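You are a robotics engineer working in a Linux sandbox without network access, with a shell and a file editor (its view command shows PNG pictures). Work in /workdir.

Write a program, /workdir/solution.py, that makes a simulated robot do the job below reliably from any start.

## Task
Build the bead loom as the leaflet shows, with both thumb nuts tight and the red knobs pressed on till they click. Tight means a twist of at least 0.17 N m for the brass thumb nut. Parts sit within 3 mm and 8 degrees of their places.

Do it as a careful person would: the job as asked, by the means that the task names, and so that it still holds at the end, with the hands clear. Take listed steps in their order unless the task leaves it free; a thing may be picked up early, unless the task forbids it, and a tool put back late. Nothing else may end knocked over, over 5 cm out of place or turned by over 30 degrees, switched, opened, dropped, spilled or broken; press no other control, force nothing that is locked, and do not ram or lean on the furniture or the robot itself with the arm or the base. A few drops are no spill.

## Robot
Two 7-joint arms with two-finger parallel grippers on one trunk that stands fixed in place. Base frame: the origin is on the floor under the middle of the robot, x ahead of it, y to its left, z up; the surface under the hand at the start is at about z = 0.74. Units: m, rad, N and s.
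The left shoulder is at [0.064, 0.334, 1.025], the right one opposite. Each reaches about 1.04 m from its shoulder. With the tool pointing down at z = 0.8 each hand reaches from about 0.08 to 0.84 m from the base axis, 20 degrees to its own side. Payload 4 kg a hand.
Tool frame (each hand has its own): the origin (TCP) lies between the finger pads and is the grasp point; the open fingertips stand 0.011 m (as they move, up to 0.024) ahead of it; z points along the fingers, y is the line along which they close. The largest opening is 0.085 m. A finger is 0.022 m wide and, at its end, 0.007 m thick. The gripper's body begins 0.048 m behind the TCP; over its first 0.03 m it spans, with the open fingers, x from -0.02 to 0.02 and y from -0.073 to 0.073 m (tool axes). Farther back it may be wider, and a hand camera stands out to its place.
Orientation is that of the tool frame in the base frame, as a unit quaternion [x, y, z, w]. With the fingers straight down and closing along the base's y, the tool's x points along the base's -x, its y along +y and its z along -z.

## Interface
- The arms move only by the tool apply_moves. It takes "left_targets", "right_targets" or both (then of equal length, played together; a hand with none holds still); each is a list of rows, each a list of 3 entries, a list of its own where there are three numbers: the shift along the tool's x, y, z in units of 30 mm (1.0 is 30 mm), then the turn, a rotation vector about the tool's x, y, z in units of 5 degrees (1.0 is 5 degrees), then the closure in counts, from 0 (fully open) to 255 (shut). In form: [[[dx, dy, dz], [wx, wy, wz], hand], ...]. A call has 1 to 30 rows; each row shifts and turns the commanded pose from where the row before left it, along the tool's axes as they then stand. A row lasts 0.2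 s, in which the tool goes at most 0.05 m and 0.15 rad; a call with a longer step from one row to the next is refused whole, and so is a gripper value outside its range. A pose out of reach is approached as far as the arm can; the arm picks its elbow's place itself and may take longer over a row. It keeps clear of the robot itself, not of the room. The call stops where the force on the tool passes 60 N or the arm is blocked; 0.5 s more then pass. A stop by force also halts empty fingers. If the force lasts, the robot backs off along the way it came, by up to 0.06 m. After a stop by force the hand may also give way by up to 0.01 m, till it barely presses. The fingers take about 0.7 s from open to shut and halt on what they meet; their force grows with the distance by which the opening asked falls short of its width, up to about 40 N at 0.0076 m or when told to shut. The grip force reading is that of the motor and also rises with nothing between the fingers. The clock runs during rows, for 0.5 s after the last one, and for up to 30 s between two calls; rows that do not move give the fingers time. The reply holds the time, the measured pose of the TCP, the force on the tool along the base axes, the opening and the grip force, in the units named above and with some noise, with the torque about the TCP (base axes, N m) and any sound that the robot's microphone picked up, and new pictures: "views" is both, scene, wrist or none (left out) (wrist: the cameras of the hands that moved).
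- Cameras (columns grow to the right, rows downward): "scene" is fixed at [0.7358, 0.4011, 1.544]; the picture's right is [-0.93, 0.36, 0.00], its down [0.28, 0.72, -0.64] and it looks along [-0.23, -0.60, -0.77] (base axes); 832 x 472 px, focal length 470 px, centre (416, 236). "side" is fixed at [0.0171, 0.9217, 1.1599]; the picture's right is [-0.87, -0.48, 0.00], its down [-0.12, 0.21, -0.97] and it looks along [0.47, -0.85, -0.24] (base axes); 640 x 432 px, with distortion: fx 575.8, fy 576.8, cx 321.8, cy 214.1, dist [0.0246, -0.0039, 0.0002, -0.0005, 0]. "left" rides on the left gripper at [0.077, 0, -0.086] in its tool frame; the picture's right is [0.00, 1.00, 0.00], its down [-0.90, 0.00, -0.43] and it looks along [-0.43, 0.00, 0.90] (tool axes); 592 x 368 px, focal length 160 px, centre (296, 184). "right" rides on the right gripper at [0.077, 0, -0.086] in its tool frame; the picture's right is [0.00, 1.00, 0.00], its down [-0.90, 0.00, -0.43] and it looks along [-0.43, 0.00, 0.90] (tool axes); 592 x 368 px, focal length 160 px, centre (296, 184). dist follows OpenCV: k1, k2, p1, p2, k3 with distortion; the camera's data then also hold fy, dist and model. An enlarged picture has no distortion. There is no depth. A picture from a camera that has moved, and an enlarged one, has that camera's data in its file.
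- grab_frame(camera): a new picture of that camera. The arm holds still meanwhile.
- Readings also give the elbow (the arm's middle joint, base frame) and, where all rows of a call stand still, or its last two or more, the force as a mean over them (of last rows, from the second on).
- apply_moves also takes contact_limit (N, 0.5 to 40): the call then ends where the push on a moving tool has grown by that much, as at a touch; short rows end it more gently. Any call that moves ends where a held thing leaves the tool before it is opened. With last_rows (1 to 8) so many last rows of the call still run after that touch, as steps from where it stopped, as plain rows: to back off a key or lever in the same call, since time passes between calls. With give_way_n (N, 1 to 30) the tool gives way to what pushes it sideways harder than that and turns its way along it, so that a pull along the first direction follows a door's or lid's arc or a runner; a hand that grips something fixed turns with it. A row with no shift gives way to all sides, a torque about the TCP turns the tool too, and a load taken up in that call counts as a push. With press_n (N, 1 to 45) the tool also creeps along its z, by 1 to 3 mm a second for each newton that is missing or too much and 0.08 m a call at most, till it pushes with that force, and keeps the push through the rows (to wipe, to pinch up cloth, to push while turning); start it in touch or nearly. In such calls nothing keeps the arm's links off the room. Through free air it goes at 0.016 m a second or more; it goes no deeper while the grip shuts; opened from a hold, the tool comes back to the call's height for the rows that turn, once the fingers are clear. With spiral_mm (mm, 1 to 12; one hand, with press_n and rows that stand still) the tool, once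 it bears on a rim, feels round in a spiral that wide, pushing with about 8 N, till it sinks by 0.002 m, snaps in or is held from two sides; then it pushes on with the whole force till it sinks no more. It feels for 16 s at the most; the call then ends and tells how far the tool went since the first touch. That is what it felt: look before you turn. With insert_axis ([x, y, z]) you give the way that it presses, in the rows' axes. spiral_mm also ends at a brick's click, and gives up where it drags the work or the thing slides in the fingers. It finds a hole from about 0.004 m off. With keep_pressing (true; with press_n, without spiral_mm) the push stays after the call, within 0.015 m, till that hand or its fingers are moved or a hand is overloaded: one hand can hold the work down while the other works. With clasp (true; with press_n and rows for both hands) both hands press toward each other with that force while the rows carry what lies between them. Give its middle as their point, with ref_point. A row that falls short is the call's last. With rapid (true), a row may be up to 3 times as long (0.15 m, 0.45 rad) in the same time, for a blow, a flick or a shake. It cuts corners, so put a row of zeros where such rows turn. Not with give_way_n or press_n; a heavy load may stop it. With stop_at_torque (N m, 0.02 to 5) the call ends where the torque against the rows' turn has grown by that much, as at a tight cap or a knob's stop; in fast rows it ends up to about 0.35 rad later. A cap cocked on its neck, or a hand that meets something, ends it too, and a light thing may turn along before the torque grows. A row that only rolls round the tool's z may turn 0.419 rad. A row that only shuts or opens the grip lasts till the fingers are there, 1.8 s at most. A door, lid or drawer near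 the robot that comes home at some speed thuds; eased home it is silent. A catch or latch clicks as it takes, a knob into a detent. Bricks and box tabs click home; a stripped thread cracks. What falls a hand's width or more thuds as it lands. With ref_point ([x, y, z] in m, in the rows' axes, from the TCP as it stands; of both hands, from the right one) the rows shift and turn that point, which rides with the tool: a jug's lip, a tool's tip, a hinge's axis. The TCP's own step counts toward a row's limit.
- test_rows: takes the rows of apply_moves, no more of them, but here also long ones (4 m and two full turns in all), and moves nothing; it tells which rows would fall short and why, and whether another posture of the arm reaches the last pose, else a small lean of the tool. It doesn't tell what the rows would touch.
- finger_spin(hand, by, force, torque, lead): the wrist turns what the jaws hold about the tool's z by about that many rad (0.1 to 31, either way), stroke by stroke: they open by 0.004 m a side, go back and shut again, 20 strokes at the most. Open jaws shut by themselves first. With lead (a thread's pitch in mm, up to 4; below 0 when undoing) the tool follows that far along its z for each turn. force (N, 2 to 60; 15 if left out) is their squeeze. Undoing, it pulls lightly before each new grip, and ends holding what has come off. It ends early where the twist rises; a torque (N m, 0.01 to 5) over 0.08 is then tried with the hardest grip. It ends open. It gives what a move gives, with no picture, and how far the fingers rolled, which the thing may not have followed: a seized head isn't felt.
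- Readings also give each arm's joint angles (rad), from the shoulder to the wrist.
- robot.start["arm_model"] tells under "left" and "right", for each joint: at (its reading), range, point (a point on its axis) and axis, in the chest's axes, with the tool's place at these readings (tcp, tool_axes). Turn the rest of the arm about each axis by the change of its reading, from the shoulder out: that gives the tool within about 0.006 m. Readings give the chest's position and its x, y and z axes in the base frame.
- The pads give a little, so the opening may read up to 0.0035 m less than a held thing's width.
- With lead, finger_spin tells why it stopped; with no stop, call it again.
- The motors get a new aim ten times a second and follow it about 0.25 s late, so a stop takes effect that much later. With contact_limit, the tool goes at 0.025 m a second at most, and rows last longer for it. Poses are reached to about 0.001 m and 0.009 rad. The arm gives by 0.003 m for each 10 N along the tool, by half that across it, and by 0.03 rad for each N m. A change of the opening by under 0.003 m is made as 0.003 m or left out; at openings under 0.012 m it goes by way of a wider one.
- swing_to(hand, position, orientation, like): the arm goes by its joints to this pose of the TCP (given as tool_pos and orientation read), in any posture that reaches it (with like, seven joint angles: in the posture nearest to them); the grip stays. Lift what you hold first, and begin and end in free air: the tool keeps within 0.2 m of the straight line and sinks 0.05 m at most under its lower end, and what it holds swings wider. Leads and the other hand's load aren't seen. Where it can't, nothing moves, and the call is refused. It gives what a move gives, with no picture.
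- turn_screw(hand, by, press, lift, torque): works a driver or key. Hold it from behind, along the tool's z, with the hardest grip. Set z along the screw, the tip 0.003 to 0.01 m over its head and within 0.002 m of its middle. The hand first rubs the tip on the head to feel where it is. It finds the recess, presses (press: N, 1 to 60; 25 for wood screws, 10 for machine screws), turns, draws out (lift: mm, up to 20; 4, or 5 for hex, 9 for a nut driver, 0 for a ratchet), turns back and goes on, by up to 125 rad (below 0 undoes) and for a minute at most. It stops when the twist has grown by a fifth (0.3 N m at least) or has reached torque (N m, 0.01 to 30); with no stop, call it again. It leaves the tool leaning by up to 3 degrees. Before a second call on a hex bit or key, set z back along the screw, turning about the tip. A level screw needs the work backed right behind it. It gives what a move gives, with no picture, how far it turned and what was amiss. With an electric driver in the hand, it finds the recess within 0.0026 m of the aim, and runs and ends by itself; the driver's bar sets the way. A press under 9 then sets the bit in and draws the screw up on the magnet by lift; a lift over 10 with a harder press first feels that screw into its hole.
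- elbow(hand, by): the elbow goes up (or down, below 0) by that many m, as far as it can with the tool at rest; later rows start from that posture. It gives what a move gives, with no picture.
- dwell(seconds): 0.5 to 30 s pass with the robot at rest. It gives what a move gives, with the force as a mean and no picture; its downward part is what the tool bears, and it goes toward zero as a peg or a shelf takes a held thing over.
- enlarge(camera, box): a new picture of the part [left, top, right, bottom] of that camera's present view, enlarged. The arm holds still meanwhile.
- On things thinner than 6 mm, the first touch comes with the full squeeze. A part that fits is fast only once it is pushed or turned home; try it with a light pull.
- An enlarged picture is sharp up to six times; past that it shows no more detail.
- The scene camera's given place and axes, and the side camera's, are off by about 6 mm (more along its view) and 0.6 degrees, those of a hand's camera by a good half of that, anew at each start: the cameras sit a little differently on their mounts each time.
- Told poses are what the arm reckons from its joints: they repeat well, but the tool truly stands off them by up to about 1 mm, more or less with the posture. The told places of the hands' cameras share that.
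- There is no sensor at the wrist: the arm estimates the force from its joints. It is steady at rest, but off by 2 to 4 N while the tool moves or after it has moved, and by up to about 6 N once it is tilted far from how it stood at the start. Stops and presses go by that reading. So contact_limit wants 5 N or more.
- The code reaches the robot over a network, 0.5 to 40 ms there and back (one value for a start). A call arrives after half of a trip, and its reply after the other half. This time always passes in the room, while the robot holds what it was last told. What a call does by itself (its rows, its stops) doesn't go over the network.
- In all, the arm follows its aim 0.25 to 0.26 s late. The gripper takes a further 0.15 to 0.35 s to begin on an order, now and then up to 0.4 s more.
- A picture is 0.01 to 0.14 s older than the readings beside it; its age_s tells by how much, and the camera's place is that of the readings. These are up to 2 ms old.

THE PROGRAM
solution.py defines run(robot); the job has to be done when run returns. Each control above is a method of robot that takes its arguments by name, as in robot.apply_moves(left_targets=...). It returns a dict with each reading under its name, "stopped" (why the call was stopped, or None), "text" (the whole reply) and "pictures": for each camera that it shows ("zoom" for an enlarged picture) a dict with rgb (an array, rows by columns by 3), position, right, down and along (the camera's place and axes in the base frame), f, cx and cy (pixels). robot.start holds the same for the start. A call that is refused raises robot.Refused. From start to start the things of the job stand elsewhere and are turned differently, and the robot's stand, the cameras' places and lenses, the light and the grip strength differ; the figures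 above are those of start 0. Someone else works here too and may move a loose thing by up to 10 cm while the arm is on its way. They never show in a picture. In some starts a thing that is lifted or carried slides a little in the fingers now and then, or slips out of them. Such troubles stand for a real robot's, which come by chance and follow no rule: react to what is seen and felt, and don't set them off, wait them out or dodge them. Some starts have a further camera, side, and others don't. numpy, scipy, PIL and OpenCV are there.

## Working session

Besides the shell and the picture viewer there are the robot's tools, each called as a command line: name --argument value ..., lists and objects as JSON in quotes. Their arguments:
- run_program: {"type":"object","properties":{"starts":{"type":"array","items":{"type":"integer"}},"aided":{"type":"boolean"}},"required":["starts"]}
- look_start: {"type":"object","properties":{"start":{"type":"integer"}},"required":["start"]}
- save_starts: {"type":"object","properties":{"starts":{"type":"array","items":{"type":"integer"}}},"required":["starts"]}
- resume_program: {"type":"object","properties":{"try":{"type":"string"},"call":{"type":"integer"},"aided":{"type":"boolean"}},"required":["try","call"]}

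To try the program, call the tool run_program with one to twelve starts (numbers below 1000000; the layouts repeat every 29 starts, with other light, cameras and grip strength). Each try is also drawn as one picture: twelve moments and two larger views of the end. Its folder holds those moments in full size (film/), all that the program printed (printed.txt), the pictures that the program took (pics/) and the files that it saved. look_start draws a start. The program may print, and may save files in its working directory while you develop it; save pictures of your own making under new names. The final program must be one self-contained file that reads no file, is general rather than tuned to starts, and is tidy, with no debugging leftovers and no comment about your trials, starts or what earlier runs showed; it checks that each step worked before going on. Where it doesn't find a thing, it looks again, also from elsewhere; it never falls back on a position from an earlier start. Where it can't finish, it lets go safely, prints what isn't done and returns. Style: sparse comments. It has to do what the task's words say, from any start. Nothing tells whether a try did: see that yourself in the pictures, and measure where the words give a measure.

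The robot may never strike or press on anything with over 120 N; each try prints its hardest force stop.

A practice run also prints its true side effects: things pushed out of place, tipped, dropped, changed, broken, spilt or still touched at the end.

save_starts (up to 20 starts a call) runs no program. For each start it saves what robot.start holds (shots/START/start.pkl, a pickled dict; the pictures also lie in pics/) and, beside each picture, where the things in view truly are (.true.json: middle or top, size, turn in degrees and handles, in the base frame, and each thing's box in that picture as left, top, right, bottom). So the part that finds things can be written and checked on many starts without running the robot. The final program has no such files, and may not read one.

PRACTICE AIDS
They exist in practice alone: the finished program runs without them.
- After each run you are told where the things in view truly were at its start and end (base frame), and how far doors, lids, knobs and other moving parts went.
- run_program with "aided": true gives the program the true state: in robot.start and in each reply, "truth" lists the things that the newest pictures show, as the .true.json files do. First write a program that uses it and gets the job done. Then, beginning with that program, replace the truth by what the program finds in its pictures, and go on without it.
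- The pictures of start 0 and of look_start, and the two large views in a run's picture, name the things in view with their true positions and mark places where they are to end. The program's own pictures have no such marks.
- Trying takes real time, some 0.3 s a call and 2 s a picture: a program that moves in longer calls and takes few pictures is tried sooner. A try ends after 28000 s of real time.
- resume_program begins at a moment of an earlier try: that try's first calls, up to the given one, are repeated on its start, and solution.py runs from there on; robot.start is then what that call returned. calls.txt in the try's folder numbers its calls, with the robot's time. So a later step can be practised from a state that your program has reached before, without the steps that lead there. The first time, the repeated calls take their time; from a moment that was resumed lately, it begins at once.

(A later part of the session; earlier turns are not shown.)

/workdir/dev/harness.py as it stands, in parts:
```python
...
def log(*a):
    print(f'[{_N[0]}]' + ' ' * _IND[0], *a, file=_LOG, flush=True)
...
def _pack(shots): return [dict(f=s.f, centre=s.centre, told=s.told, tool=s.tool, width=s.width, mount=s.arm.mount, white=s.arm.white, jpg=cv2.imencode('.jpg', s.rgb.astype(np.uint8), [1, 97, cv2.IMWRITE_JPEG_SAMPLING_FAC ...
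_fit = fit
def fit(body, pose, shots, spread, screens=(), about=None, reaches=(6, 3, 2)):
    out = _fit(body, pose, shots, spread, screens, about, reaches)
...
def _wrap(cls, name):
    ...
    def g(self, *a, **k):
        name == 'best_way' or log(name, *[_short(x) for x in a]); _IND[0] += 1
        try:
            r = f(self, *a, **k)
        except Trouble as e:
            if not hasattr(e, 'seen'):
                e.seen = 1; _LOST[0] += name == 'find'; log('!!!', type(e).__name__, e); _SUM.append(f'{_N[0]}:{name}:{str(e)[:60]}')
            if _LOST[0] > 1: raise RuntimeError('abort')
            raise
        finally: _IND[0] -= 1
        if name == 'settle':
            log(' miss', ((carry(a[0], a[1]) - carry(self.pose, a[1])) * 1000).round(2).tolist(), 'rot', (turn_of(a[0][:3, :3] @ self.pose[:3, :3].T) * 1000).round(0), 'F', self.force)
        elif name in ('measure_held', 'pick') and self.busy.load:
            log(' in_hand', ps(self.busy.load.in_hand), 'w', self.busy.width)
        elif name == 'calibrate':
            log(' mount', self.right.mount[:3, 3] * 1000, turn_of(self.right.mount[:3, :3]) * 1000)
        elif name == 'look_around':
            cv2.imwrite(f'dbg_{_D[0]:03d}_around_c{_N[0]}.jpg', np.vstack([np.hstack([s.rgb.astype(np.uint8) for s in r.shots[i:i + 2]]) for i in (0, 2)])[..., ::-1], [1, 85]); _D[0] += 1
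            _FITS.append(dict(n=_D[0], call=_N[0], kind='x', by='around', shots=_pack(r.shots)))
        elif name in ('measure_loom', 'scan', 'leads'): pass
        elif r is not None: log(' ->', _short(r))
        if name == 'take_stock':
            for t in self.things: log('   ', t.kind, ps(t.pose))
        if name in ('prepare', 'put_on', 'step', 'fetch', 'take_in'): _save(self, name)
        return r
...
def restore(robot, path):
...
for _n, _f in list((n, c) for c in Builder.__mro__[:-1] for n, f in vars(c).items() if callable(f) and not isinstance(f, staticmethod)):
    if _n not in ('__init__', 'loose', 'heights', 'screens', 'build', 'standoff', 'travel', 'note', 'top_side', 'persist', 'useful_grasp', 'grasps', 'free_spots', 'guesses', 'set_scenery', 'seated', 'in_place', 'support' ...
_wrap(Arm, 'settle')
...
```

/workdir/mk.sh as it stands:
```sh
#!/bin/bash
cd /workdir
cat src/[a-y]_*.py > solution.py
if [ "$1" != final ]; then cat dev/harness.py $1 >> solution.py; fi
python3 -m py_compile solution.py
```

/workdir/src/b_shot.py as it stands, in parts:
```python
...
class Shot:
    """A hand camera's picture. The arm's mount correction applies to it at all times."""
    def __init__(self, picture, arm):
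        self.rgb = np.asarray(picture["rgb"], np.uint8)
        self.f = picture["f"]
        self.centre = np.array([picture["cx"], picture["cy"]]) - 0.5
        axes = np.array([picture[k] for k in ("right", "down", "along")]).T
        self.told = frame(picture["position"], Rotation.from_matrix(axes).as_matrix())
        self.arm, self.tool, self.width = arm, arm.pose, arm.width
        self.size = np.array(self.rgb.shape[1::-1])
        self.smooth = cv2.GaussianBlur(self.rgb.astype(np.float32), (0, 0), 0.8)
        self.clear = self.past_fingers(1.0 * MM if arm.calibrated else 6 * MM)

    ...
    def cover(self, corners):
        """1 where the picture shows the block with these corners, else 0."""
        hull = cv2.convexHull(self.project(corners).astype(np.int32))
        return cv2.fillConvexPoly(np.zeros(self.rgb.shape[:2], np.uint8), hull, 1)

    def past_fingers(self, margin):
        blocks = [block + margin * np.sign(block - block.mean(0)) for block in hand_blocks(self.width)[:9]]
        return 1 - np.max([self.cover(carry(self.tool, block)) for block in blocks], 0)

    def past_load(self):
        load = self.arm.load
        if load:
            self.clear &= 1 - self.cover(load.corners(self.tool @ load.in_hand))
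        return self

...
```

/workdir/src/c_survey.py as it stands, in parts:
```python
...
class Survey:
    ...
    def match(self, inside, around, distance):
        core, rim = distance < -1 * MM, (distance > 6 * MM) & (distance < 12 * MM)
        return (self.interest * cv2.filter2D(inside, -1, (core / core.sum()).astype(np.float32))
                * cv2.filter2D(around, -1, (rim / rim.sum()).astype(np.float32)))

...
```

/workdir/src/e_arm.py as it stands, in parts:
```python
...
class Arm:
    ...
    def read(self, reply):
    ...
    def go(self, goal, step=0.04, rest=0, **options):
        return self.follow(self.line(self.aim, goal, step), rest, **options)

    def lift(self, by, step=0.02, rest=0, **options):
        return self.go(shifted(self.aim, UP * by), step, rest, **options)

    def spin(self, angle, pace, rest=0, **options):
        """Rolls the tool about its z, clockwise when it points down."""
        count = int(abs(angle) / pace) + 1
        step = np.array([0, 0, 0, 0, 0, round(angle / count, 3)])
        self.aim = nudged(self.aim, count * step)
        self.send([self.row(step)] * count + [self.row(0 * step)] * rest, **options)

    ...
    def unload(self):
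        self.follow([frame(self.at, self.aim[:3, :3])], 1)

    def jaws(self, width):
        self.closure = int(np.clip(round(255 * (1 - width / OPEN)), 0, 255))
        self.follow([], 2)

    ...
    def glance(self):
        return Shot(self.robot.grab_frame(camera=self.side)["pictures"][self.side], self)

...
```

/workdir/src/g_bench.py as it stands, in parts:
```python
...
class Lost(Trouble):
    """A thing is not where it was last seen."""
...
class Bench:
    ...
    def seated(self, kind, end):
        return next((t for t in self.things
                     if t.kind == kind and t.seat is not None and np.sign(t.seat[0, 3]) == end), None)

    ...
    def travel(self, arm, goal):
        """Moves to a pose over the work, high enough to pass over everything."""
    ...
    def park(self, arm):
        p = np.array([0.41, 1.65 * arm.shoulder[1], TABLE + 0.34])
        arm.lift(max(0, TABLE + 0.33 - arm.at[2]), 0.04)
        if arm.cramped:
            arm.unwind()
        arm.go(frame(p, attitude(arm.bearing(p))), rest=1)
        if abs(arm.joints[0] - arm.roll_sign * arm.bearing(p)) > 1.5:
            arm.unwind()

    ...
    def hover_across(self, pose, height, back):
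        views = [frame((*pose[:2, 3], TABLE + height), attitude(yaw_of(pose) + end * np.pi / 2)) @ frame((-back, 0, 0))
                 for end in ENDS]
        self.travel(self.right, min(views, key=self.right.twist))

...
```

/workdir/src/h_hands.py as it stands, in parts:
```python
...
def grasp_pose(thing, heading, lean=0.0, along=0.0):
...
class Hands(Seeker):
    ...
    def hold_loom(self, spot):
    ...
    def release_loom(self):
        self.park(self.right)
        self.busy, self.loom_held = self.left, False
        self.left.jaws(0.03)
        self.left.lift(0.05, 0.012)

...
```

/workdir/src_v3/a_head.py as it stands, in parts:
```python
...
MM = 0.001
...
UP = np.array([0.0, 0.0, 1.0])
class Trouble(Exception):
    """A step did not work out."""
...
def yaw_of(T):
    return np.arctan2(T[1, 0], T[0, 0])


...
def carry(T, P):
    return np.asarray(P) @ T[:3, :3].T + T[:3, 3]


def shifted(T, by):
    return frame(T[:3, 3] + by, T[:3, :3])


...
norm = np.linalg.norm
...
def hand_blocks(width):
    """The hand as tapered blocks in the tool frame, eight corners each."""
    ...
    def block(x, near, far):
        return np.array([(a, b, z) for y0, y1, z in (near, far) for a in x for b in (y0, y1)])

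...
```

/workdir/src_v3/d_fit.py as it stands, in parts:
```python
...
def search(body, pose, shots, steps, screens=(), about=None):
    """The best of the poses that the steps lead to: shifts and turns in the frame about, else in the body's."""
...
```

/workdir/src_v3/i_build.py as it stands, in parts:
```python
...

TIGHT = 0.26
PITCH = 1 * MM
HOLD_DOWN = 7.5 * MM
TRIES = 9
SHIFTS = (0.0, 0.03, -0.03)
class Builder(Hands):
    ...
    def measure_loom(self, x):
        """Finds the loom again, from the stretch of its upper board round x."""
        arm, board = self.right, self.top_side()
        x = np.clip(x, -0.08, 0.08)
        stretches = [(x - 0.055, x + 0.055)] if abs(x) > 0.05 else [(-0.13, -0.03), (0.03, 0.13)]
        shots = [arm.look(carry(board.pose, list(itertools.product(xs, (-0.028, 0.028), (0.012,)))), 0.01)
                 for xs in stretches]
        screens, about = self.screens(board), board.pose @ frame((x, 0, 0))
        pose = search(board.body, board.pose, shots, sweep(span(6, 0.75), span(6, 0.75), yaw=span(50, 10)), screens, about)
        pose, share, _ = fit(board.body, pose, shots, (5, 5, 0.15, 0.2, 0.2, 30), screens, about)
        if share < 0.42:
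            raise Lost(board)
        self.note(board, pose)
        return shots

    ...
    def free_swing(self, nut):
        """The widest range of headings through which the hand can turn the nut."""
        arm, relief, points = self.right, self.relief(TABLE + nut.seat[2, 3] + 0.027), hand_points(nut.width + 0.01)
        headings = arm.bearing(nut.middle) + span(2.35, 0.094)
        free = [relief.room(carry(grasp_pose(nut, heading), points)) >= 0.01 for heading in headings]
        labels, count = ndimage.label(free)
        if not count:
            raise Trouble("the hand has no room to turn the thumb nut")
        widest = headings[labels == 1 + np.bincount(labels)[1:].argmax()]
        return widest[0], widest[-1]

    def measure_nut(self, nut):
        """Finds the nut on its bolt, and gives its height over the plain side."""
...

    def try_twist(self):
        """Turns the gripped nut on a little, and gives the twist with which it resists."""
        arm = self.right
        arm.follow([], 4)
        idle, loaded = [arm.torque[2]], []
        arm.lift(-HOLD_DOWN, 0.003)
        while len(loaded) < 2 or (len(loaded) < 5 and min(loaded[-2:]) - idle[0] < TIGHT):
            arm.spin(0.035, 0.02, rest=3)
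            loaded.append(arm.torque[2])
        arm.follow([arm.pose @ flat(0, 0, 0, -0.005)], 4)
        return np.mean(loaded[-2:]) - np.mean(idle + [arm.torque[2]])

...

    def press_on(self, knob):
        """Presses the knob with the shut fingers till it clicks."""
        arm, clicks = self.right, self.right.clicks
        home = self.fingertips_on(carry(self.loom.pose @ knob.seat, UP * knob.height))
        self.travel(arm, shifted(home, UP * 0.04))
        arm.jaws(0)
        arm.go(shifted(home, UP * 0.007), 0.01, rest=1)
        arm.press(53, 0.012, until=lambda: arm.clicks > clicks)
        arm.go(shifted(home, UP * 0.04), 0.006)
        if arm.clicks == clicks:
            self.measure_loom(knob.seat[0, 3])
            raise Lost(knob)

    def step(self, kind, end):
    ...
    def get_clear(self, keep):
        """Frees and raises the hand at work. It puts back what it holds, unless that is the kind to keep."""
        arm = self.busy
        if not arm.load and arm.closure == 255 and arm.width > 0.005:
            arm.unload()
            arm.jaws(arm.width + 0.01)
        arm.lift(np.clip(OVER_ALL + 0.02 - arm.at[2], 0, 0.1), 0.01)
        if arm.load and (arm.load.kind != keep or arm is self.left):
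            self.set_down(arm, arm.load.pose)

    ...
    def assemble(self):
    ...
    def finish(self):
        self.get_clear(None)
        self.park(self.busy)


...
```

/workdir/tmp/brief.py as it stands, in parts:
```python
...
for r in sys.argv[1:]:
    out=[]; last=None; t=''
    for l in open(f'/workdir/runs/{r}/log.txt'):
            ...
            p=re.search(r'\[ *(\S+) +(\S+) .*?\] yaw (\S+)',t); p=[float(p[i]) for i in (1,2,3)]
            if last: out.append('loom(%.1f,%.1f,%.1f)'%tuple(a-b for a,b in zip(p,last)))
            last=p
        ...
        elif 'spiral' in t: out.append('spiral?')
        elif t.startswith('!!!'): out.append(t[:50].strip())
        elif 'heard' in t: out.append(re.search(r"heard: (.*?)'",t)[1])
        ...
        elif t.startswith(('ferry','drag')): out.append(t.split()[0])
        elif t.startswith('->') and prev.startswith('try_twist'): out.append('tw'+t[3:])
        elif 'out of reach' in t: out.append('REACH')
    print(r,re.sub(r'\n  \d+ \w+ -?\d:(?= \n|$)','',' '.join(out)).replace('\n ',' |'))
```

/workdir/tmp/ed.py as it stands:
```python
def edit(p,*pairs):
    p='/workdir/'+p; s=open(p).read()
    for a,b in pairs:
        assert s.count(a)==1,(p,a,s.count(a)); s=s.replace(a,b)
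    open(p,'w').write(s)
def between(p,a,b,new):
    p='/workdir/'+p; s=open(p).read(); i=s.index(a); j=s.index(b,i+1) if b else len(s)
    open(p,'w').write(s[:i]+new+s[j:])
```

```bash
cd /workdir && grep "EXP\|>" runs/034_start4/log.txt | cut -c1-450
```

```text
[430]  -> -0.0004255
[435] EXP yaw -7.0 w 24.8 twist -0.14 spring 0.00 [79.0, -174.0]
[439] EXP yaw -13.8 w 24.8 twist 0.01 spring -0.07 [79.0, -168.0]
[443] EXP yaw -20.7 w 24.8 twist 0.00 spring 0.00 [79.0, -161.0]
[447] EXP yaw -27.5 w 24.8 twist 0.03 spring 0.00 [79.0, -154.0]
[451] EXP yaw -34.7 w 24.8 twist -0.01 spring 0.00 [79.0, -147.0]
[455] EXP yaw -41.5 w 24.8 twist -0.03 spring 0.00 [79.0, -140.0]
[459] EXP yaw -48.2 w 24.8 twist -0.01 spring 0.00 [79.0, -133.0]
[463] EXP yaw -55.0 w 24.8 twist 0.02 spring 0.00 [79.0, -127.0]
[467] EXP yaw -62.0 w 24.8 twist -0.05 spring -0.09 [79.0, -120.0]
[471] EXP yaw -68.9 w 24.8 twist -0.02 spring 0.00 [79.0, -113.0]
[475] EXP yaw -62.0 w 24.8 twist 0.00 spring 0.00 [79.0, -120.0]
[479] EXP yaw -54.9 w 24.8 twist 0.05 spring 0.30 [79.0, -127.0]
[483] EXP yaw -48.4 w 24.8 twist -0.01 spring 0.00 [79.0, -133.0]
[487] EXP yaw -41.4 w 24.8 twist 0.00 spring 0.00 [79.0, -140.0]
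[491] EXP yaw -34.2 w 24.8 twist -0.01 spring 0.27 [79.0, -148.0]
[495] EXP yaw -27.5 w 24.8 twist 0.00 spring 0.00 [79.0, -154.0]
[499] EXP yaw -20.7 w 24.8 twist -0.01 spring 0.00 [79.0, -161.0]
[503] EXP yaw -14.0 w 24.8 twist 0.03 spring 0.00 [79.0, -168.0]
[507] EXP yaw -7.1 w 24.8 twist 0.09 spring 0.00 [79.0, -175.0]
[511] EXP yaw 0.0 w 24.8 twist 0.19 spring 0.33 [78.0, 179.0]
[515] EXP yaw 7.0 w 24.8 twist 0.17 spring 0.40 [78.0, 176.0]
[519] EXP yaw 13.9 w 24.8 twist 0.15 spring 0.33 [78.0, 176.0]
[523] EXP yaw 20.4 w 24.4 twist 0.22 spring 0.27 [77.0, 175.0]
[527] EXP yaw 27.5 w 24.0 twist 0.28 spring 0.40 [77.0, 171.0]
[531] EXP yaw 34.4 w 24.4 twist 0.47 spring 0.63 [76.0, 167.0]
[535] EXP [78.0, -157.0]
[536]   > finger_spin {'hand': 'right', 'by': 2.0, 'force': 40, 'torque': 0.25, 'lead': 1.0} ['fingers rolled: 0.367', 'strokes: 2', 'stopped: the twist at the wrist rose to the torque asked for'] t 767.3 [0.4997, -0.3255, 0.8715] F [1.3, -0.9, 0.0] T [0.15, 0.05, -0.26] w 0.0372
[537] EXP [78.0, 175.0]
[538]   > finger_spin {'hand': 'right', 'by': 2.0, 'force': 40, 'torque': 0.25, 'lead': 1.0} ['fingers rolled: 0.14', 'strokes: 2', 'stopped: the twist at the wrist rose to the torque asked for'] t 779.9 [0.4991, -0.3254, 0.8716] F [-0.7, -0.8, 0.5] T [0.11, -0.03, -0.09] w 0.0364
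[539] EXP [77.0, 168.0]
```

```bash
cd /workdir
cat > tmp/e1.py <<'E'
exec(open('/workdir/tmp/ed.py').read())
between('src/i_build.py','    def try_twist','    def press_on','''    def grip_nut(self, nut):
        self.right.jaws(0)
        if abs(self.right.width - nut.width) > 0.004:
            raise Lost(nut)

    def run_down(self, nut, angle):
        arm = self.right
        self.grip_nut(nut)
        arm.lift(-0.003, 0.003)
        arm.spin(angle, 0.3)
        arm.unload()
        arm.jaws(nut.width + 0.01)

    def try_twist(self, nut, seated):
        """Turns the nut on a little, and gives the twist with which it resists. The torque reading wanders
        whenever the arm moves, so its zero is taken by opening the fingers."""
        arm = self.right
        self.grip_nut(nut)
        if not seated:
            arm.spin(0.6, 0.05, stop_at_torque=0.17)
        arm.spin(0.09 if seated else 0.06, 0.05)
        loaded = arm.torque[2]
        arm.jaws(nut.width + 0.01)
        return loaded - arm.torque[2]

    def tighten(self, nut):
        """Runs the nut down in long strokes and tightens it in short ones, while the left hand holds the loom."""
        def tight():
            return max(twists) > TWIST + 0.09 or sorted(twists)[-3] > TWIST + 0.05

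        def turned():
            return (first + 0.1 - yaw_of(arm.aim)) % (2 * np.pi) - 0.1

        nut.pose = shifted(self.loom.pose @ nut.seat, UP * 0.007)
        self.hold_loom(nut.middle)
        arm, twists, (last, first) = self.right, [0, 0, 0], self.free_swing(nut)
        grip = grasp_pose(nut, first)
        self.travel(arm, shifted(grip, UP * 0.025))
        arm.jaws(nut.width + 0.01)
        for _ in range(int(75 / (first - last))):
            gap = self.measure_nut(nut)
            if tight() and gap < 1.5 * MM:
                return self.release_loom()
            drift = grasp_pose(nut, first)[:3, 3] - grip[:3, 3]
            grip = shifted(grip, drift if norm(drift[:2]) > 2 * MM else UP * drift[2])
            arm.go(shifted(grip, UP * MM), 0.006, rest=1)
            free = 2 * np.pi * (gap - 0.6 * MM) / PITCH
            if free > 1:
                self.run_down(nut, min(free, first - last))
            while free <= 1 and not tight() and turned() < min(first - last - 0.6, 2.5):
                twists.append(self.try_twist(nut, twists[-1] > 0.08))
            arm.lift(0.025, 0.01)
            arm.spin(-turned(), 0.41, rest=2)
        raise Trouble("the thumb nut does not get tight")

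''')
edit('src/i_build.py',('TIGHT = 0.26\n','TWIST = 0.17\n'),('HOLD_DOWN = 7.5 * MM\n',''),
 ('''        screens, about = self.screens(board), board.pose''','''        for shot in shots if self.loom_held else ():
            shot.clear &= shot.past_fingers(self.left, 3 * MM)
        screens, about = self.screens(board), board.pose'''),
 ('''        if not count:
            raise Trouble("the hand has no room to turn the thumb nut")
        widest = headings[labels == 1 + np.bincount(labels)[1:].argmax()]
''','''        widest = max((headings[labels == label + 1] for label in range(count)), key=len, default=())
        if len(widest) < 12:
            raise Trouble("the hand has no room to turn the thumb nut")
'''),
 ('''        if arm.load and (arm.load.kind != keep''','''        if arm.cramped:
            self.park(arm)
        if self.loom_held:
            self.release_loom()
        if arm.load and (arm.load.kind != keep'''))
between('src/b_shot.py','    def past_fingers','    def past_load','''    def past_fingers(self, arm, margin):
        blocks = [block + margin * np.sign(block - block.mean(0)) for block in hand_blocks(arm.width)[:9]]
        return 1 - np.max([self.cover(carry(arm.pose, block)) for block in blocks], 0)

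''')
edit('src/b_shot.py',('self.past_fingers(1.0 * MM if','self.past_fingers(arm, MM if'),('self.arm, self.tool, self.width = arm, arm.pose, arm.width','self.arm, self.tool = arm, arm.pose'))
edit('dev/harness.py',("_fit = fit\n","""_si = Shot.__init__
def _shot_init(s, picture, arm):
    _si(s, picture, arm); s.width = arm.width
Shot.__init__ = _shot_init
_fit = fit
"""),("'holds', ","'holds', 'grip_nut', "),("        elif name == 'calibrate':","        elif name == 'hold_loom':\n            log(' left', self.left.joints, self.left.width, self.left.force)\n        elif name == 'calibrate':"))
E
python3 tmp/e1.py; cat > dev/t.py <<'E'
def main(robot):
    b = restore(robot, '/workdir/runs/030_start4/state_0420_step.pkl')
    def truth():
        b.hover_across(b.loom.pose, 0.25, 0.077); b.right.glance()
        log('EXP', [(t['yaw'], t['centre']) for t in robot.truth if ('nut' in t['name'] and t['centre'][2] > .8) or 'plain' in t['name']])
    b.tighten(b.seated('nut', -1)); truth()
    b.step('nut', 1); truth()
    b.assemble(); truth()
    b.things = [t for t in b.things if t.kind not in ('knob', 'disc')]
    b.finish()
E
./mk.sh dev/t.py
```

```text
(no output)
```

resume_program --try "030_start4" --call 420 --aided true

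```text
start 4: the program ran to its end; ended at 1311 s after 435 calls; force stops 0; side effects: none; picture: runs/035_start4/film.png
truly, at the start (base frame, m): bolted loom side middle [0.495, -0.281, 0.801], turned 80.0 degrees; plain loom side middle [0.731, -0.224, 0.746], turned -88.0 degrees; oak spacer tube middle [0.683, -0.006, 0.8], turned -98.0 degrees; spring comb middle [0.626, 0.001, 0.8], turned -98.0 degrees; warp roller middle [0.568, 0.009, 0.812], turned -98.0 degrees; black ratchet disc middle [0.6, 0.097, 0.744], turned 51.0 degrees; oak spacer tube middle [0.67, -0.46, 0.8], turned -87.0 degrees; spring comb middle [0.612, -0.463, 0.8], turned -87.0 degrees; warp roller middle [0.554, -0.466, 0.812], turned -87.0 degrees; black ratchet disc middle [0.91, -0.476, 0.744], turned -115.0 degrees; brass thumb nut middle [0.746, -0.018, 0.745], turned 148.0 degrees; red roller knob middle [0.878, 0.107, 0.75], turned 119.0 degrees; brass thumb nut middle [0.611, -0.285, 0.745], turned -164.0 degrees; red roller knob middle [0.766, -0.397, 0.75], turned 174.0 degrees; oak parts rack middle [0.612, -0.463, 0.758], turned -87.0 degrees; gold barrel bead middle [0.604, -0.586, 0.749], turned -110.0 degrees
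truly, at the end (base frame, m): bolted loom side middle [0.491, -0.284, 0.801], turned 76.0 degrees; plain loom side middle [0.49, -0.283, 0.838], turned 76.0 degrees; oak spacer tube middle [0.511, -0.25, 0.792], turned -105.0 degrees; spring comb middle [0.495, -0.209, 0.792], turned -154.0 degrees; warp roller middle [0.523, -0.179, 0.804], turned -93.0 degrees; black ratchet disc middle [0.469, -0.39, 0.848], turned 42.0 degrees; oak spacer tube middle [0.492, -0.323, 0.792], turned -93.0 degrees; spring comb middle [0.458, -0.352, 0.792], turned -56.0 degrees; warp roller middle [0.468, -0.391, 0.804], turned -136.0 degrees; black ratchet disc middle [0.522, -0.179, 0.848], turned -145.0 degrees; brass thumb nut middle [0.512, -0.25, 0.849], turned 127.0 degrees; red roller knob middle [0.523, -0.179, 0.864], turned 100.0 degrees; brass thumb nut middle [0.493, -0.324, 0.849], turned 174.0 degrees; red roller knob middle [0.468, -0.391, 0.864], turned 171.0 degrees; white pot lid middle [0.447, 0.395, 0.745], turned -90.0 degrees; gold barrel bead middle [0.604, -0.586, 0.749], turned -110.0 degrees
real 763 s; ['686:set_down:the ratchet disc slipped out of the fingers']
```

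```bash
cd /workdir && grep -v "fit \|settle\|miss\|measure_loom" runs/035_start4/log.txt | sed 's/apply_moves.*stopped in row \([0-9]*\) .*torque grew.*/stop \1/' | cut -c1-110 | tr -s ' ' | tr '\n' ';' | cut -c1-7000
```

```text
[420] tighten nut[ 500. -326. 850.];[420] hold_loom ..;[420] park right;[425] left [0.463, 0.934, -0.112, 1.237, -0.813, 0.935, -1.34] 0.008 [ 0.1 -1.1 1.9];[425] free_swing nut[ 500. -325. 857.];[425] -> (-2.339,2.361);[428] measure_nut nut[ 500. -325. 857.];[431] -> -0.0002143;[432] try_twist nut[ 500. -325. 850.] False;[434] > stop 2;[436] -> 0.27;[438] measure_nut nut[ 500. -325. 850.];[441] -> 6.799e-05;[441] release_loom;[441] park right;[445] hover_across [ 494.7 -285.3 740.2] yaw 78.1 ax [0. 0.] 0.25 0.077;[445] park left;[449] EXP [(78.0, [0.495, -0.285, 0.838]), (176.0, [0.499, -0.325, 0.849])];[449] step nut 1;[449] put_on nut 1;[449] fetch nut;[449] pick right nut[746. -19. 746.] (4.029,0.08727,0.25,0,0.014,0.015);[451] inspect nut[746. -19. 746.] 10;[454] inspect nut[746. -19. 746.] 3 0.35;[459] in_hand [-5.3 0. 27.9] yaw 2.2 ax [248. 0.] w 0.0248;[459] placing [ 38. -12. 104.] yaw 0.0 ax [0. 0.];[459] -> [ 38. -12. 104.] yaw -75.0 ax [0. 0.];[459] line_up [ 38. -12. 104.] yaw -75.0 ax [0. 0.];[460] measure_held;[461] in_hand [-5.5 0.4 27.9] yaw 2.2 ax [248. 0.] w 0.0248;[465] sight nut [ 38. -12. 104.] yaw -75.0 ax [0. 0.];[466] -> [ 513.8 -251. 844.2] yaw 3.1 ax [-0. -0.];[467] measure_held;[468] in_hand [-5.4 0.4 28.1] yaw 2.2 ax [248. 0.] w 0.0248;[476] -> [ 513.8 -251. 844.2] yaw 3.1 ax [-0. -0.];[476] slide_home [ 513.8 -251. 844.2] yaw 3.1 ax [-0. -0.];[480] -> True;[480] let_go right;[483] -> nut[ 514. -251. 850.];[483] tighten nut[ 514. -251. 850.];[483] hold_loom ..;[483] park right;[488] left [0.316, 1.037, -0.183, 1.318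, -1.134, 1.009, -0.948] 0.008 [ 0.2 -0.1 1.1];[488] free_swing nut[ 514. -251. 857.];[488] -> (-2.177,2.523);[490] measure_nut nut[ 514. -251. 857.];[493] -> 0.00577;[494] run_down nut[ 514. -250. 855.] 4.7;[501] measure_nut nut[ 514. -250. 855.];[504] -> 0.004848;[505] run_down nut[ 515. -251. 855.] 4.7;[512] measure_nut nut[ 515. -251. 855.];[515] -> 0.004301;[516] run_down nut[ 514. -251. 854.] 4.7;[523] measure_nut nut[ 514. -251. 854.];[526] -> 0.003342;[527] run_down nut[ 514. -251. 853.] 4.7;[534] measure_nut nut[ 514. -251. 853.];[537] -> 0.00245;[538] run_down nut[ 515. -250. 852.] 4.7;[545] measure_nut nut[ 515. -250. 852.];[548] -> 0.001813;[549] run_down nut[ 514. -251. 852.] 4.7;[556] measure_nut nut[ 514. -251. 852.];[559] -> 0.001275;[560] run_down nut[ 514. -251. 851.] 4.241;[567] measure_nut nut[ 514. -251. 851.];[570] -> 0.0005856;[571] try_twist nut[ 514. -250. 850.] False;[573] > stop 3;[575] -> -0.02;[575] try_twist nut[ 514. -250. 850.] False;[579] -> 0.04;[579] try_twist nut[ 514. -250. 850.] False;[583] -> 0;[583] try_twist nut[ 514. -250. 850.] False;[587] -> 0.03;[587] try_twist nut[ 514. -250. 850.] False;[589] > stop 6;[591] -> 0.03;[591] try_twist nut[ 514. -250. 850.] False;[593] > stop 3;[595] -> 0.02;[595] try_twist nut[ 514. -250. 850.] False;[599] -> 0.02;[601] measure_nut nut[ 514. -250. 850.];[604] -> 4.16e-05;[605] try_twist nut[ 514. -250. 850.] False;[609] -> 0.01;[609] try_twist nut[ 514. -250. 850.] False;[611] > stop 11;[613] -> 0.01;[613] try_twist nut[ 514. -250. 850.] False;[617] -> 0.04;[617] try_twist nut[ 514. -250. 850.] False;[621] -> 0.15;[621] try_twist nut[ 514. -250. 850.] True;[624] -> 0.18;[626] measure_nut nut[ 514. -250. 850.];[629] -> -0.0002471;[630] try_twist nut[ 513. -250. 849.] True;[633] -> 0.33;[635] measure_nut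 nut[ 513. -250. 849.];[638] -> -0.0002807;[638] release_loom;[638] park right;[642] hover_across [ 490.3 -283.4 740.2] yaw 75.6 ax [0. 0.] 0.25 0.077;[642] park left;[647] EXP [(76.0, [0.49, -0.283, 0.838]), (127.0, [0.511, -0.249, 0.849]), (174.0, [0.493, -0.323, 0.849])];[647] step disc -1;[647] put_on disc -1;[647] fetch disc;[647] pick right disc[600. 96. 745.] (2.229,0.6981,0,0,0.014,0.025);[649] inspect disc[600. 96. 745.] 10;[652] inspect disc[600. 97. 745.] 3 0.35;[657] in_hand [-0. 0. 25.2] yaw 45.4 ax [-4. -0.] w 0.0312;[657] placing [-109. -5. 104.] yaw 0.0 ax [0. 0.];[657] -> [-109. -5. 104.] yaw -90.0 ax [0. 0.];[657] line_up [-109. -5. 104.] yaw -90.0 ax [0. 0.];[658] measure_held;[659] in_hand [-0.1 0.6 25.3] yaw 45.4 ax [-4. -0.] w 0.0312;[662] sight disc [-109. -5. 104.] yaw -90.0 ax [0. 0.];[663] -> [ 467.8 -391.2 844.2] yaw -14.4 ax [0. 0.];[664] measure_held;[665] in_hand [ 0. 0.7 25.5] yaw 45.4 ax [-4. -0.] w 0.0312;[666] -> [ 467.8 -391.2 844.2] yaw -14.4 ax [0. 0.];[666] slide_home [ 467.8 -391.2 844.2] yaw -14.4 ax [0. 0.];[671] -> True;[671] let_go right;[674] -> disc[ 468. -390. 849.];[674] step disc 1;[674] put_on disc 1;[674] fetch disc;[674] ferry disc[ 910. -477. 745.] ;[674] pick right disc[ 910. -477. 745.] (9.522,0.6109,0.8,0,0.014,0.005);[677] inspect disc[ 910. -477. 745.] 10;[680] inspect disc[ 910. -477. 745.] 3 0.35;[685] in_hand [-10.6 -0. 24.8] yaw 43.7 ax [717. -0.] w 0.032;[685] set_down right [ 730. -320. 740.2] yaw -74.2 ax [ 0. -0.];[686] > apply_moves {} ['heard: thud', 'stopped in row 21 (right hand): the held thing left the tool; t;[686] !!! Slipped the ratchet disc slipped out of the fingers;[686] take_in the ratchet disc slipped out o;[686] get_clear disc;[687] find disc[ 730. -320. 776.] 0;[687] look_around .. 0.17;[695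] identify disc[ 730. -320. 776.];[695] leads disc[ 730. -320. 776.];[695] -> (0.8553,disc[ 728. -343. 745.]);[695] -> (0.2938,disc[ 584. -578. 745.]);[695] -> (0.09953,disc[ 545. -233. 756.][ 0.7 0.72 -0. ]);[695] -> (0.1546,disc[ 590. -618. 745.][ 0. 0. -1.]);[695] -> (0.2466,disc[ 666. -570. 756.][ 0.52 0.86 -0. ]);[695] -> (0.1563,disc[ 666. -585. 756.][ 0.26 0.97 -0. ]);[695] -> (0.2281,disc[ 632. -572. 756.][ 0.3 0.96 -0. ]);[695] -> (0.1221,disc[ 548. -225. 756.][ 0.97 0.26 -0. ]);[695] -> (0,disc[ 522. -179. 849.]);[695] look_around .. 0.11;[703] -> (0.8628,disc[ 728. -343. 745.]);[703] right_way_round disc[ 728. -343. 745.] ;[703] -> disc[ 728. -343. 745.];[703] -> True;[703] step disc 1;[703] put_on disc 1;[703] fetch disc;[703] pick right disc[ 728. -343. 745.] (2.237,6.021,0,0,0.014,0.025);[705] inspect disc[ 728. -343. 745.] 10;[708] inspect disc[ 728. -342. 745.] 3 0.35;[714] in_hand [-0.2 -0. 24.5] yaw -12.3 ax [2. 0.] w 0.0316;[714] placing [109. -5. 104.] yaw 0.0 ax [0. 0.];[714] -> [109. -5. 104.] yaw -65.0 ax [0. 0.];[714] line_up [109. -5. 104.] yaw -65.0 ax [0. 0.];[715] measure_held;[716] in_hand [-0.4 0.2 24.7] yaw -12.3 ax [ 2. -0.] w 0.0316;[719] sight disc [109. -5. 104.] yaw -65.0 ax [0. 0.];[720] -> [ 521.4 -179.7 844.2] yaw 10.6 ax [ 0. -0.];[721] measure_held;[722] in_hand [-0. 0.3 24.9] yaw -12.3 ax [ 2. -0.] w 0.0316;[732] -> [ 521.4 -179.7 844.2] yaw 10.6 ax [ 0. -0.];[732] slide_home [ 521.4 -179.7 844.2] yaw 10.6 ax [ 0. -0.];[737] -> True;[737] let_go right;[740] -> disc[ 522. -179. 849.];[740] step knob -1;[740] put_on knob -1;[740] fetch knob;[740] pick right knob[ 766. -398. 750.] (3.387,6.196,0.125,0,0.014,0.015);[742] inspect knob[ 766. -398. 750.] 10;[745] inspect knob[ 767. -397. 750.] 3 0.35;[750] in_hand [-2.4 0. 28.6] yaw -2.1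 ax [122. 0.] w 0.0
```

```bash
cd /workdir && cat > tmp/slips.py <<'E'
import sys,re,glob
for f in sorted(sum((glob.glob(f'/workdir/runs/{p}*/log.txt') for p in sys.argv[1:]),[])):
    picks=[]
    for l in open(f):
        m=re.match(r'\[(\d+)\] +pick (\w+) (\w+)\[.*\(([^,]+),([^,]+),([^,]+),',l)
        if m: picks.append([m[2][0]*(m[2]=='left')+m[3][:2],float(m[6]),''])
        elif 'held thing left' in l and picks: picks[-1][2]='!r'+(re.search(r'row (\d+)',l) or '  ')[1]+'z'+re.search(r' t \S+ \[\S+ \S+ (\S+)\]',l)[1][2:4]
        elif 'Slipped' in l and picks and not picks[-1][2]: picks[-1][2]='!'
    print(f.split('/')[-2],' '.join(k+('%.1f'%a if abs(a)>.3 else '')+s for k,a,s in picks))
E
python3 tmp/slips.py 023 029 030 035
```

```text
023_start1 sp sp co co ro ro pl pl nu nu!r6z79 nu di di kn lkn kn
023_start10 sp sp co co ro ro pl!r6z78 pl nu
023_start2 sp sp co co ro ro pl nu nu di!r15z85 di di0.4 kn kn
023_start22 sp sp co co ro ro pl nu nu di di kn kn-0.4
023_start28 sp sp sp0.4 sp0.4 sp0.4 sp0.4 sp0.4
023_start3 sp sp co co ro ro pl
023_start5 sp sp co co ro ro pl nu nu0.4 di di0.8 di kn kn
023_start7 sp sp co co ro ro pl nu lnu0.5 nu!r6z79
023_start8 sp sp co co ro ro pl nu nu di di di kn kn
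023_start9 sp sp co co ro ro pl
029_start28 sp sp0.4 co co ro ro pl nu nu!r5z91 nu di ldi di kn0.4 lkn kn
030_start10 sp sp co co ro!r8z87 ro ro ro0.8 pl nu lnu0.4 nu di di kn kn
030_start17 sp sp co co ro ro pl pl nu nu di di0.5 di kn kn
030_start18 sp sp co co ro ro pl nu nu di-0.4 ldi0.4 di kn kn kn0.5 kn
030_start19 sp sp co co ro!r5z90 ro lro ro0.8 pl nu nu nu!r6z79 nu!r6z79 nu nu0.8 nu0.8 nu0.8 nu0.8 nu0.8 nu0.8 nu0.8
030_start20 sp sp co co ro ro pl!r6z78 pl nu nu di di kn kn
030_start21 sp!r11z97 sp sp co co ro ro!r12z98 ro0.6 ro ro0.8!r21z97 ro0.8
030_start23 sp sp co co ro ro pl nu!r3z87 nu nu di di kn kn
030_start27 sp sp co co ro ro pl nu nu0.4 nu0.4 di di0.4 kn kn
030_start3 
030_start4 sp sp co co ro ro pl nu nu di di0.8 di kn lkn0.5!r17z79 kn0.8 kn0.8 kn kn
030_start7 sp sp co co ro ro pl nu lnu nu di di kn kn
030_start9 sp sp co co ro ro pl nu nu di0.4 di0.8 di di kn kn
035_start4 nu di di0.8!r21z79 di kn lkn0.5 kn
```

```bash
cd /workdir && awk -F'[][]' '($2>=544 && $2<=643)' runs/030_start19/log.txt | grep -v "settle\|look_ar\|identify\|leads\|-> (0\.[012]\|-> (0,\|True" | cut -c1-260 | tr -s ' '; grep -B8 -A12 "held thing" runs/030_start20/log.txt | cut -c1-260 | tr -s ' '
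```

```text
[544] fit nut #90 share 0.85 n 85 [ 446.2 -164.9 843.4] yaw -3.7 ax [-0. 0.] d [-0.11 -0.04 0.12] [-0. -0. -0.]
[544] -> -0.0005842
[544] step nut 1
[544] put_on nut 1
[544] fetch nut
[544] ferry nut[ 390. -258. 746.] 
[544] pick right nut[ 390. -258. 746.] (5.442,6.196,-1.11e-16,0,0.014,0.005)
[547] inspect nut[ 390. -258. 746.] 10
[548] fit nut #91 share 0.71 n 79 [ 389.9 -257.9 740.1] yaw -2.1 ax [0. 0.] d [-0.12 -0.11 -0.06] [ -0. 0. -37.]
[550] inspect nut[ 390. -258. 746.] 3 0.35
[551] fit nut #92 share 0.95 n 85 [ 389.8 -258.1 740.1] yaw -2.1 ax [0. 0.] d [ 0.16 0.08 -0.03] [-0. -0. -0.]
[555] miss [[0.15, -0.07, 0.6]] rot [-0. -2. -5.] F [-0.4 -0.9 -2.2]
[557] in_hand [-0. -0. 25.1] yaw -2.6 ax [-2. 0.] w 0.0249
[557] set_down right [ 450. -320. 739.9] yaw 6.5 ax [0. 0.]
[559] let_go right
[562] pick right nut[ 450. -320. 745.] (2.229,0,0,0,0.014,0.025)
[564] inspect nut[ 450. -320. 745.] 10
[565] fit nut #93 share 0.81 n 79 [ 452.2 -319.5 739.9] yaw 3.3 ax [0. 0.] d [ 0.36 -0.25 -0.05] [ -0. 0. -55.]
[567] inspect nut[ 452. -319. 745.] 3 0.35
[568] fit nut #94 share 0.93 n 85 [ 452.4 -319.2 739.9] yaw 3.3 ax [0. 0.] d [-0.27 -0.26 0.03] [-0. 0. -0.]
[570] miss [[-0.17, 0.16, -0.18]] rot [ 0. 0. -6.] F [ 0.2 -1.4 -0.8]
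[572] > apply_moves {} ['stopped in row 6 (right hand): the held thing left the tool; the commanded pose is now the measured one'] t 973.0 [0.4523, -0.3192, 0.7906] F [-0.8, 0.1, -1.8] T [-0.04, -0.2, -0.37] w 0.0
[572] !!! Slipped the thumb nut slipped out of the fingers
[572] take_in the thumb nut slipped out of t
[572] get_clear nut
[573] find nut[ 452. -319. 770.] 0
[581] -> (0.7816,nut[ 442. -321. 753.][-0.94 0.35 0. ])
[581] -> (0.3093,nut[ 556. -541. 752.][ 0.97 0.25 -0. ])
[589] -> (0.7307,nut[ 442. -321. 753.][-0.93 0.37 -0. ])
[589] right_way_round nut[ 442. -321. 753.][-0.93 0.37 -0. ] 
[589] -> nut[ 442. -321. 753.][-0.93 0.37 -0. ]
[589] step nut 1
[589] put_on nut 1
[589] fetch nut
[589] ferry nut[ 442. -321. 753.][-0.93 0.37 -0. ] 
[589] pick right nut[ 442. -321. 753.][-0.93 0.37 -0. ] (2.253,5.906,-1.11e-16,0,0.014,0.025)
[591] inspect nut[ 442. -321. 753.][-0.93 0.37 -0. ] 10
[592] fit nut #97 share 0.61 n 95 [ 447.3 -322.8 752.8] yaw -22.8 ax [-915. 403.] d [-0.01 0.44 0.22] [ 8. 0. -0.]
[594] inspect nut[ 442. -321. 753.][-0.92 0.4 -0. ] 3 0.35
[595] fit nut #98 share 0.65 n 93 [ 447.8 -323.2 752.9] yaw -22.9 ax [-922. 388.] d [-0.13 -0.36 0.27] [-8. 0. 0.]
[597] miss [[-0.43, -0.12, 0.11]] rot [ 4. -1. 2.] F [-1.8 -1.2 -0.4]
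[599] > apply_moves {} ['stopped in row 6 (right hand): the held thing left the tool; the commanded pose is now the measured one'] t 1015.6 [0.4379, -0.3187, 0.7912] F [0.0, -1.1, -2.1] T [0.11, 0.24, -0.23] w 0.0
[599] !!! Slipped the thumb nut slipped out of the fingers
[599] take_in the thumb nut slipped out of t
[599] get_clear None
[600] find nut[ 443. -321. 777.][-0.92 0.39 -0. ] 0.03
[608] -> (0.8236,nut[ 442. -321. 752.][-0.91 0.42 -0. ])
[616] -> (0.7165,nut[ 442. -321. 753.][-0.91 0.41 -0. ])
[616] right_way_round nut[ 442. -321. 753.][-0.91 0.41 -0. ] 
[616] -> nut[ 442. -321. 753.][-0.91 0.41 -0. ]
[616] step nut 1
[616] put_on nut 1
[616] fetch nut
[616] ferry nut[ 442. -321. 753.][-0.91 0.41 -0. ] 
[616] pick right nut[ 442. -321. 753.][-0.91 0.41 -0. ] (2.259,5.862,-1.11e-16,0,0.014,0.025)
[618] inspect nut[ 442. -321. 753.][-0.91 0.41 -0. ] 10
[619] fit nut #101 share 0.67 n 95 [ 447.2 -322.6 752.5] yaw -24.2 ax [-913. 408.] d [-0. 0.09 0.08] [30. 0. 0.]
[621] inspect nut[ 442. -320. 753.][-0.91 0.41 -0. ] 3 0.35
[622] fit nut #102 share 0.72 n 93 [ 447.7 -322.9 752.7] yaw -23.9 ax [-916. 401.] d [-0.17 -0.49 -0.34] [-20. 0. -0.]
[628] miss [[0.52, -0.21, -0.69]] rot [ 2. -0. 0.] F [ 0. -2.1 -2.8]
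[630] in_hand [11.6 -0. 15.3] yaw -98.0 ax [-1000. 0.] w 0.0241
[630] set_down right [ 454.3 -323.4 752.4] yaw -128.6 ax [-781. 624.]
[632] let_go right
[635] find nut[ 450. -320. 752.][-0.78 0.62 -0. ]
[643] -> (0.9167,nut[ 449. -319. 753.][-0.79 0.61 0. ])
[266] fetch plain
[266] pick right plain[ 667. -185. 746.] (2.583,-1.301,0,0,0.014,0.025)
[268] inspect plain[ 667. -185. 746.] 10
[269] fit plain #47 share 1.00 n 458 [ 672.6 -184. 740.1] yaw -74.8 ax [ 0. -0.] d [-0.1 0.29 -0.02] [-0. 0. -4.]
[271] inspect plain[ 673. -184. 746.] 3 0.35
[272] fit plain #48 share 0.95 n 353 [ 672.3 -183.9 740.1] yaw -74.8 ax [ 0. -0.] d [ 0.02 -0.07 -0.02] [ 0. -0. 2.]
[273] settle [ 672.3 -183.9 761.1] yaw -74.8 ax [0. 0.] .. 0.0006
[275] miss [[0.29, 0.51, -0.69]] rot [0. 0. 5.] F [-1.8 0.2 -0.3]
[277] > apply_moves {} ['stopped in row 6 (right hand): the held thing left the tool; the commanded pose is now the measured one'] t 415.0 [0.6718, -0.1845, 0.7852] F [0.5, 1.3, 0.0] T [-0.18, 0.06, 0.01] w 0.0452
[277] !!! Slipped the plain side slipped out of the fingers
[277] take_in the plain side slipped out of 
[277] get_clear plain
[280] find plain[ 672. -184. 769.] 0
[280] look_around .. 0.17
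[288] identify plain[ 672. -184. 769.]
[288] leads plain[ 672. -184. 769.]
[288] -> (0.9859,plain[ 672. -184. 746.])
[288] -> (0.2237,plain[ 691. -258. 746.])
[288] -> (0.1744,plain[ 653. -111. 746.])
[288] -> (0.08727,plain[ 683. -182. 837.])
[288] -> (0.1178,plain[ 667. -122. 838.])
```

```bash
cd /workdir && sed -i 's/max(twists) > TWIST + 0.09 or sorted(twists)\[-3\] > TWIST + 0.05/max(twists) > TWIST + 0.105 or sorted(twists)[-3] > TWIST + 0.055/' src/i_build.py && ./mk.sh && python3 - <<'E'
exec(open('/workdir/tmp/ed.py').read())
edit('tmp/brief.py',("        elif t.startswith('->') and prev.startswith('try_twist'): out.append('tw'+t[3:])\n","""        elif t.startswith('try_twist'): tw=1
        elif t.startswith('->') and tw:
            tw=0
            if float(t[3:])>.08: out.append('tw'+t[4:])
        elif t.startswith('left '): out.append('held')
"""),("out=[]; last=None; t=''","out=[]; last=None; t=''; tw=0"),("if last: out.append","if last and max(abs(a-b) for a,b in zip(p,last))>1.6: out.append"),("t[:50].strip()","t[2:60].replace(' the ',' ').replace(' is not where it was','').replace(' slipped out of fingers','').strip()"))
E
```

```text
(no output)
```

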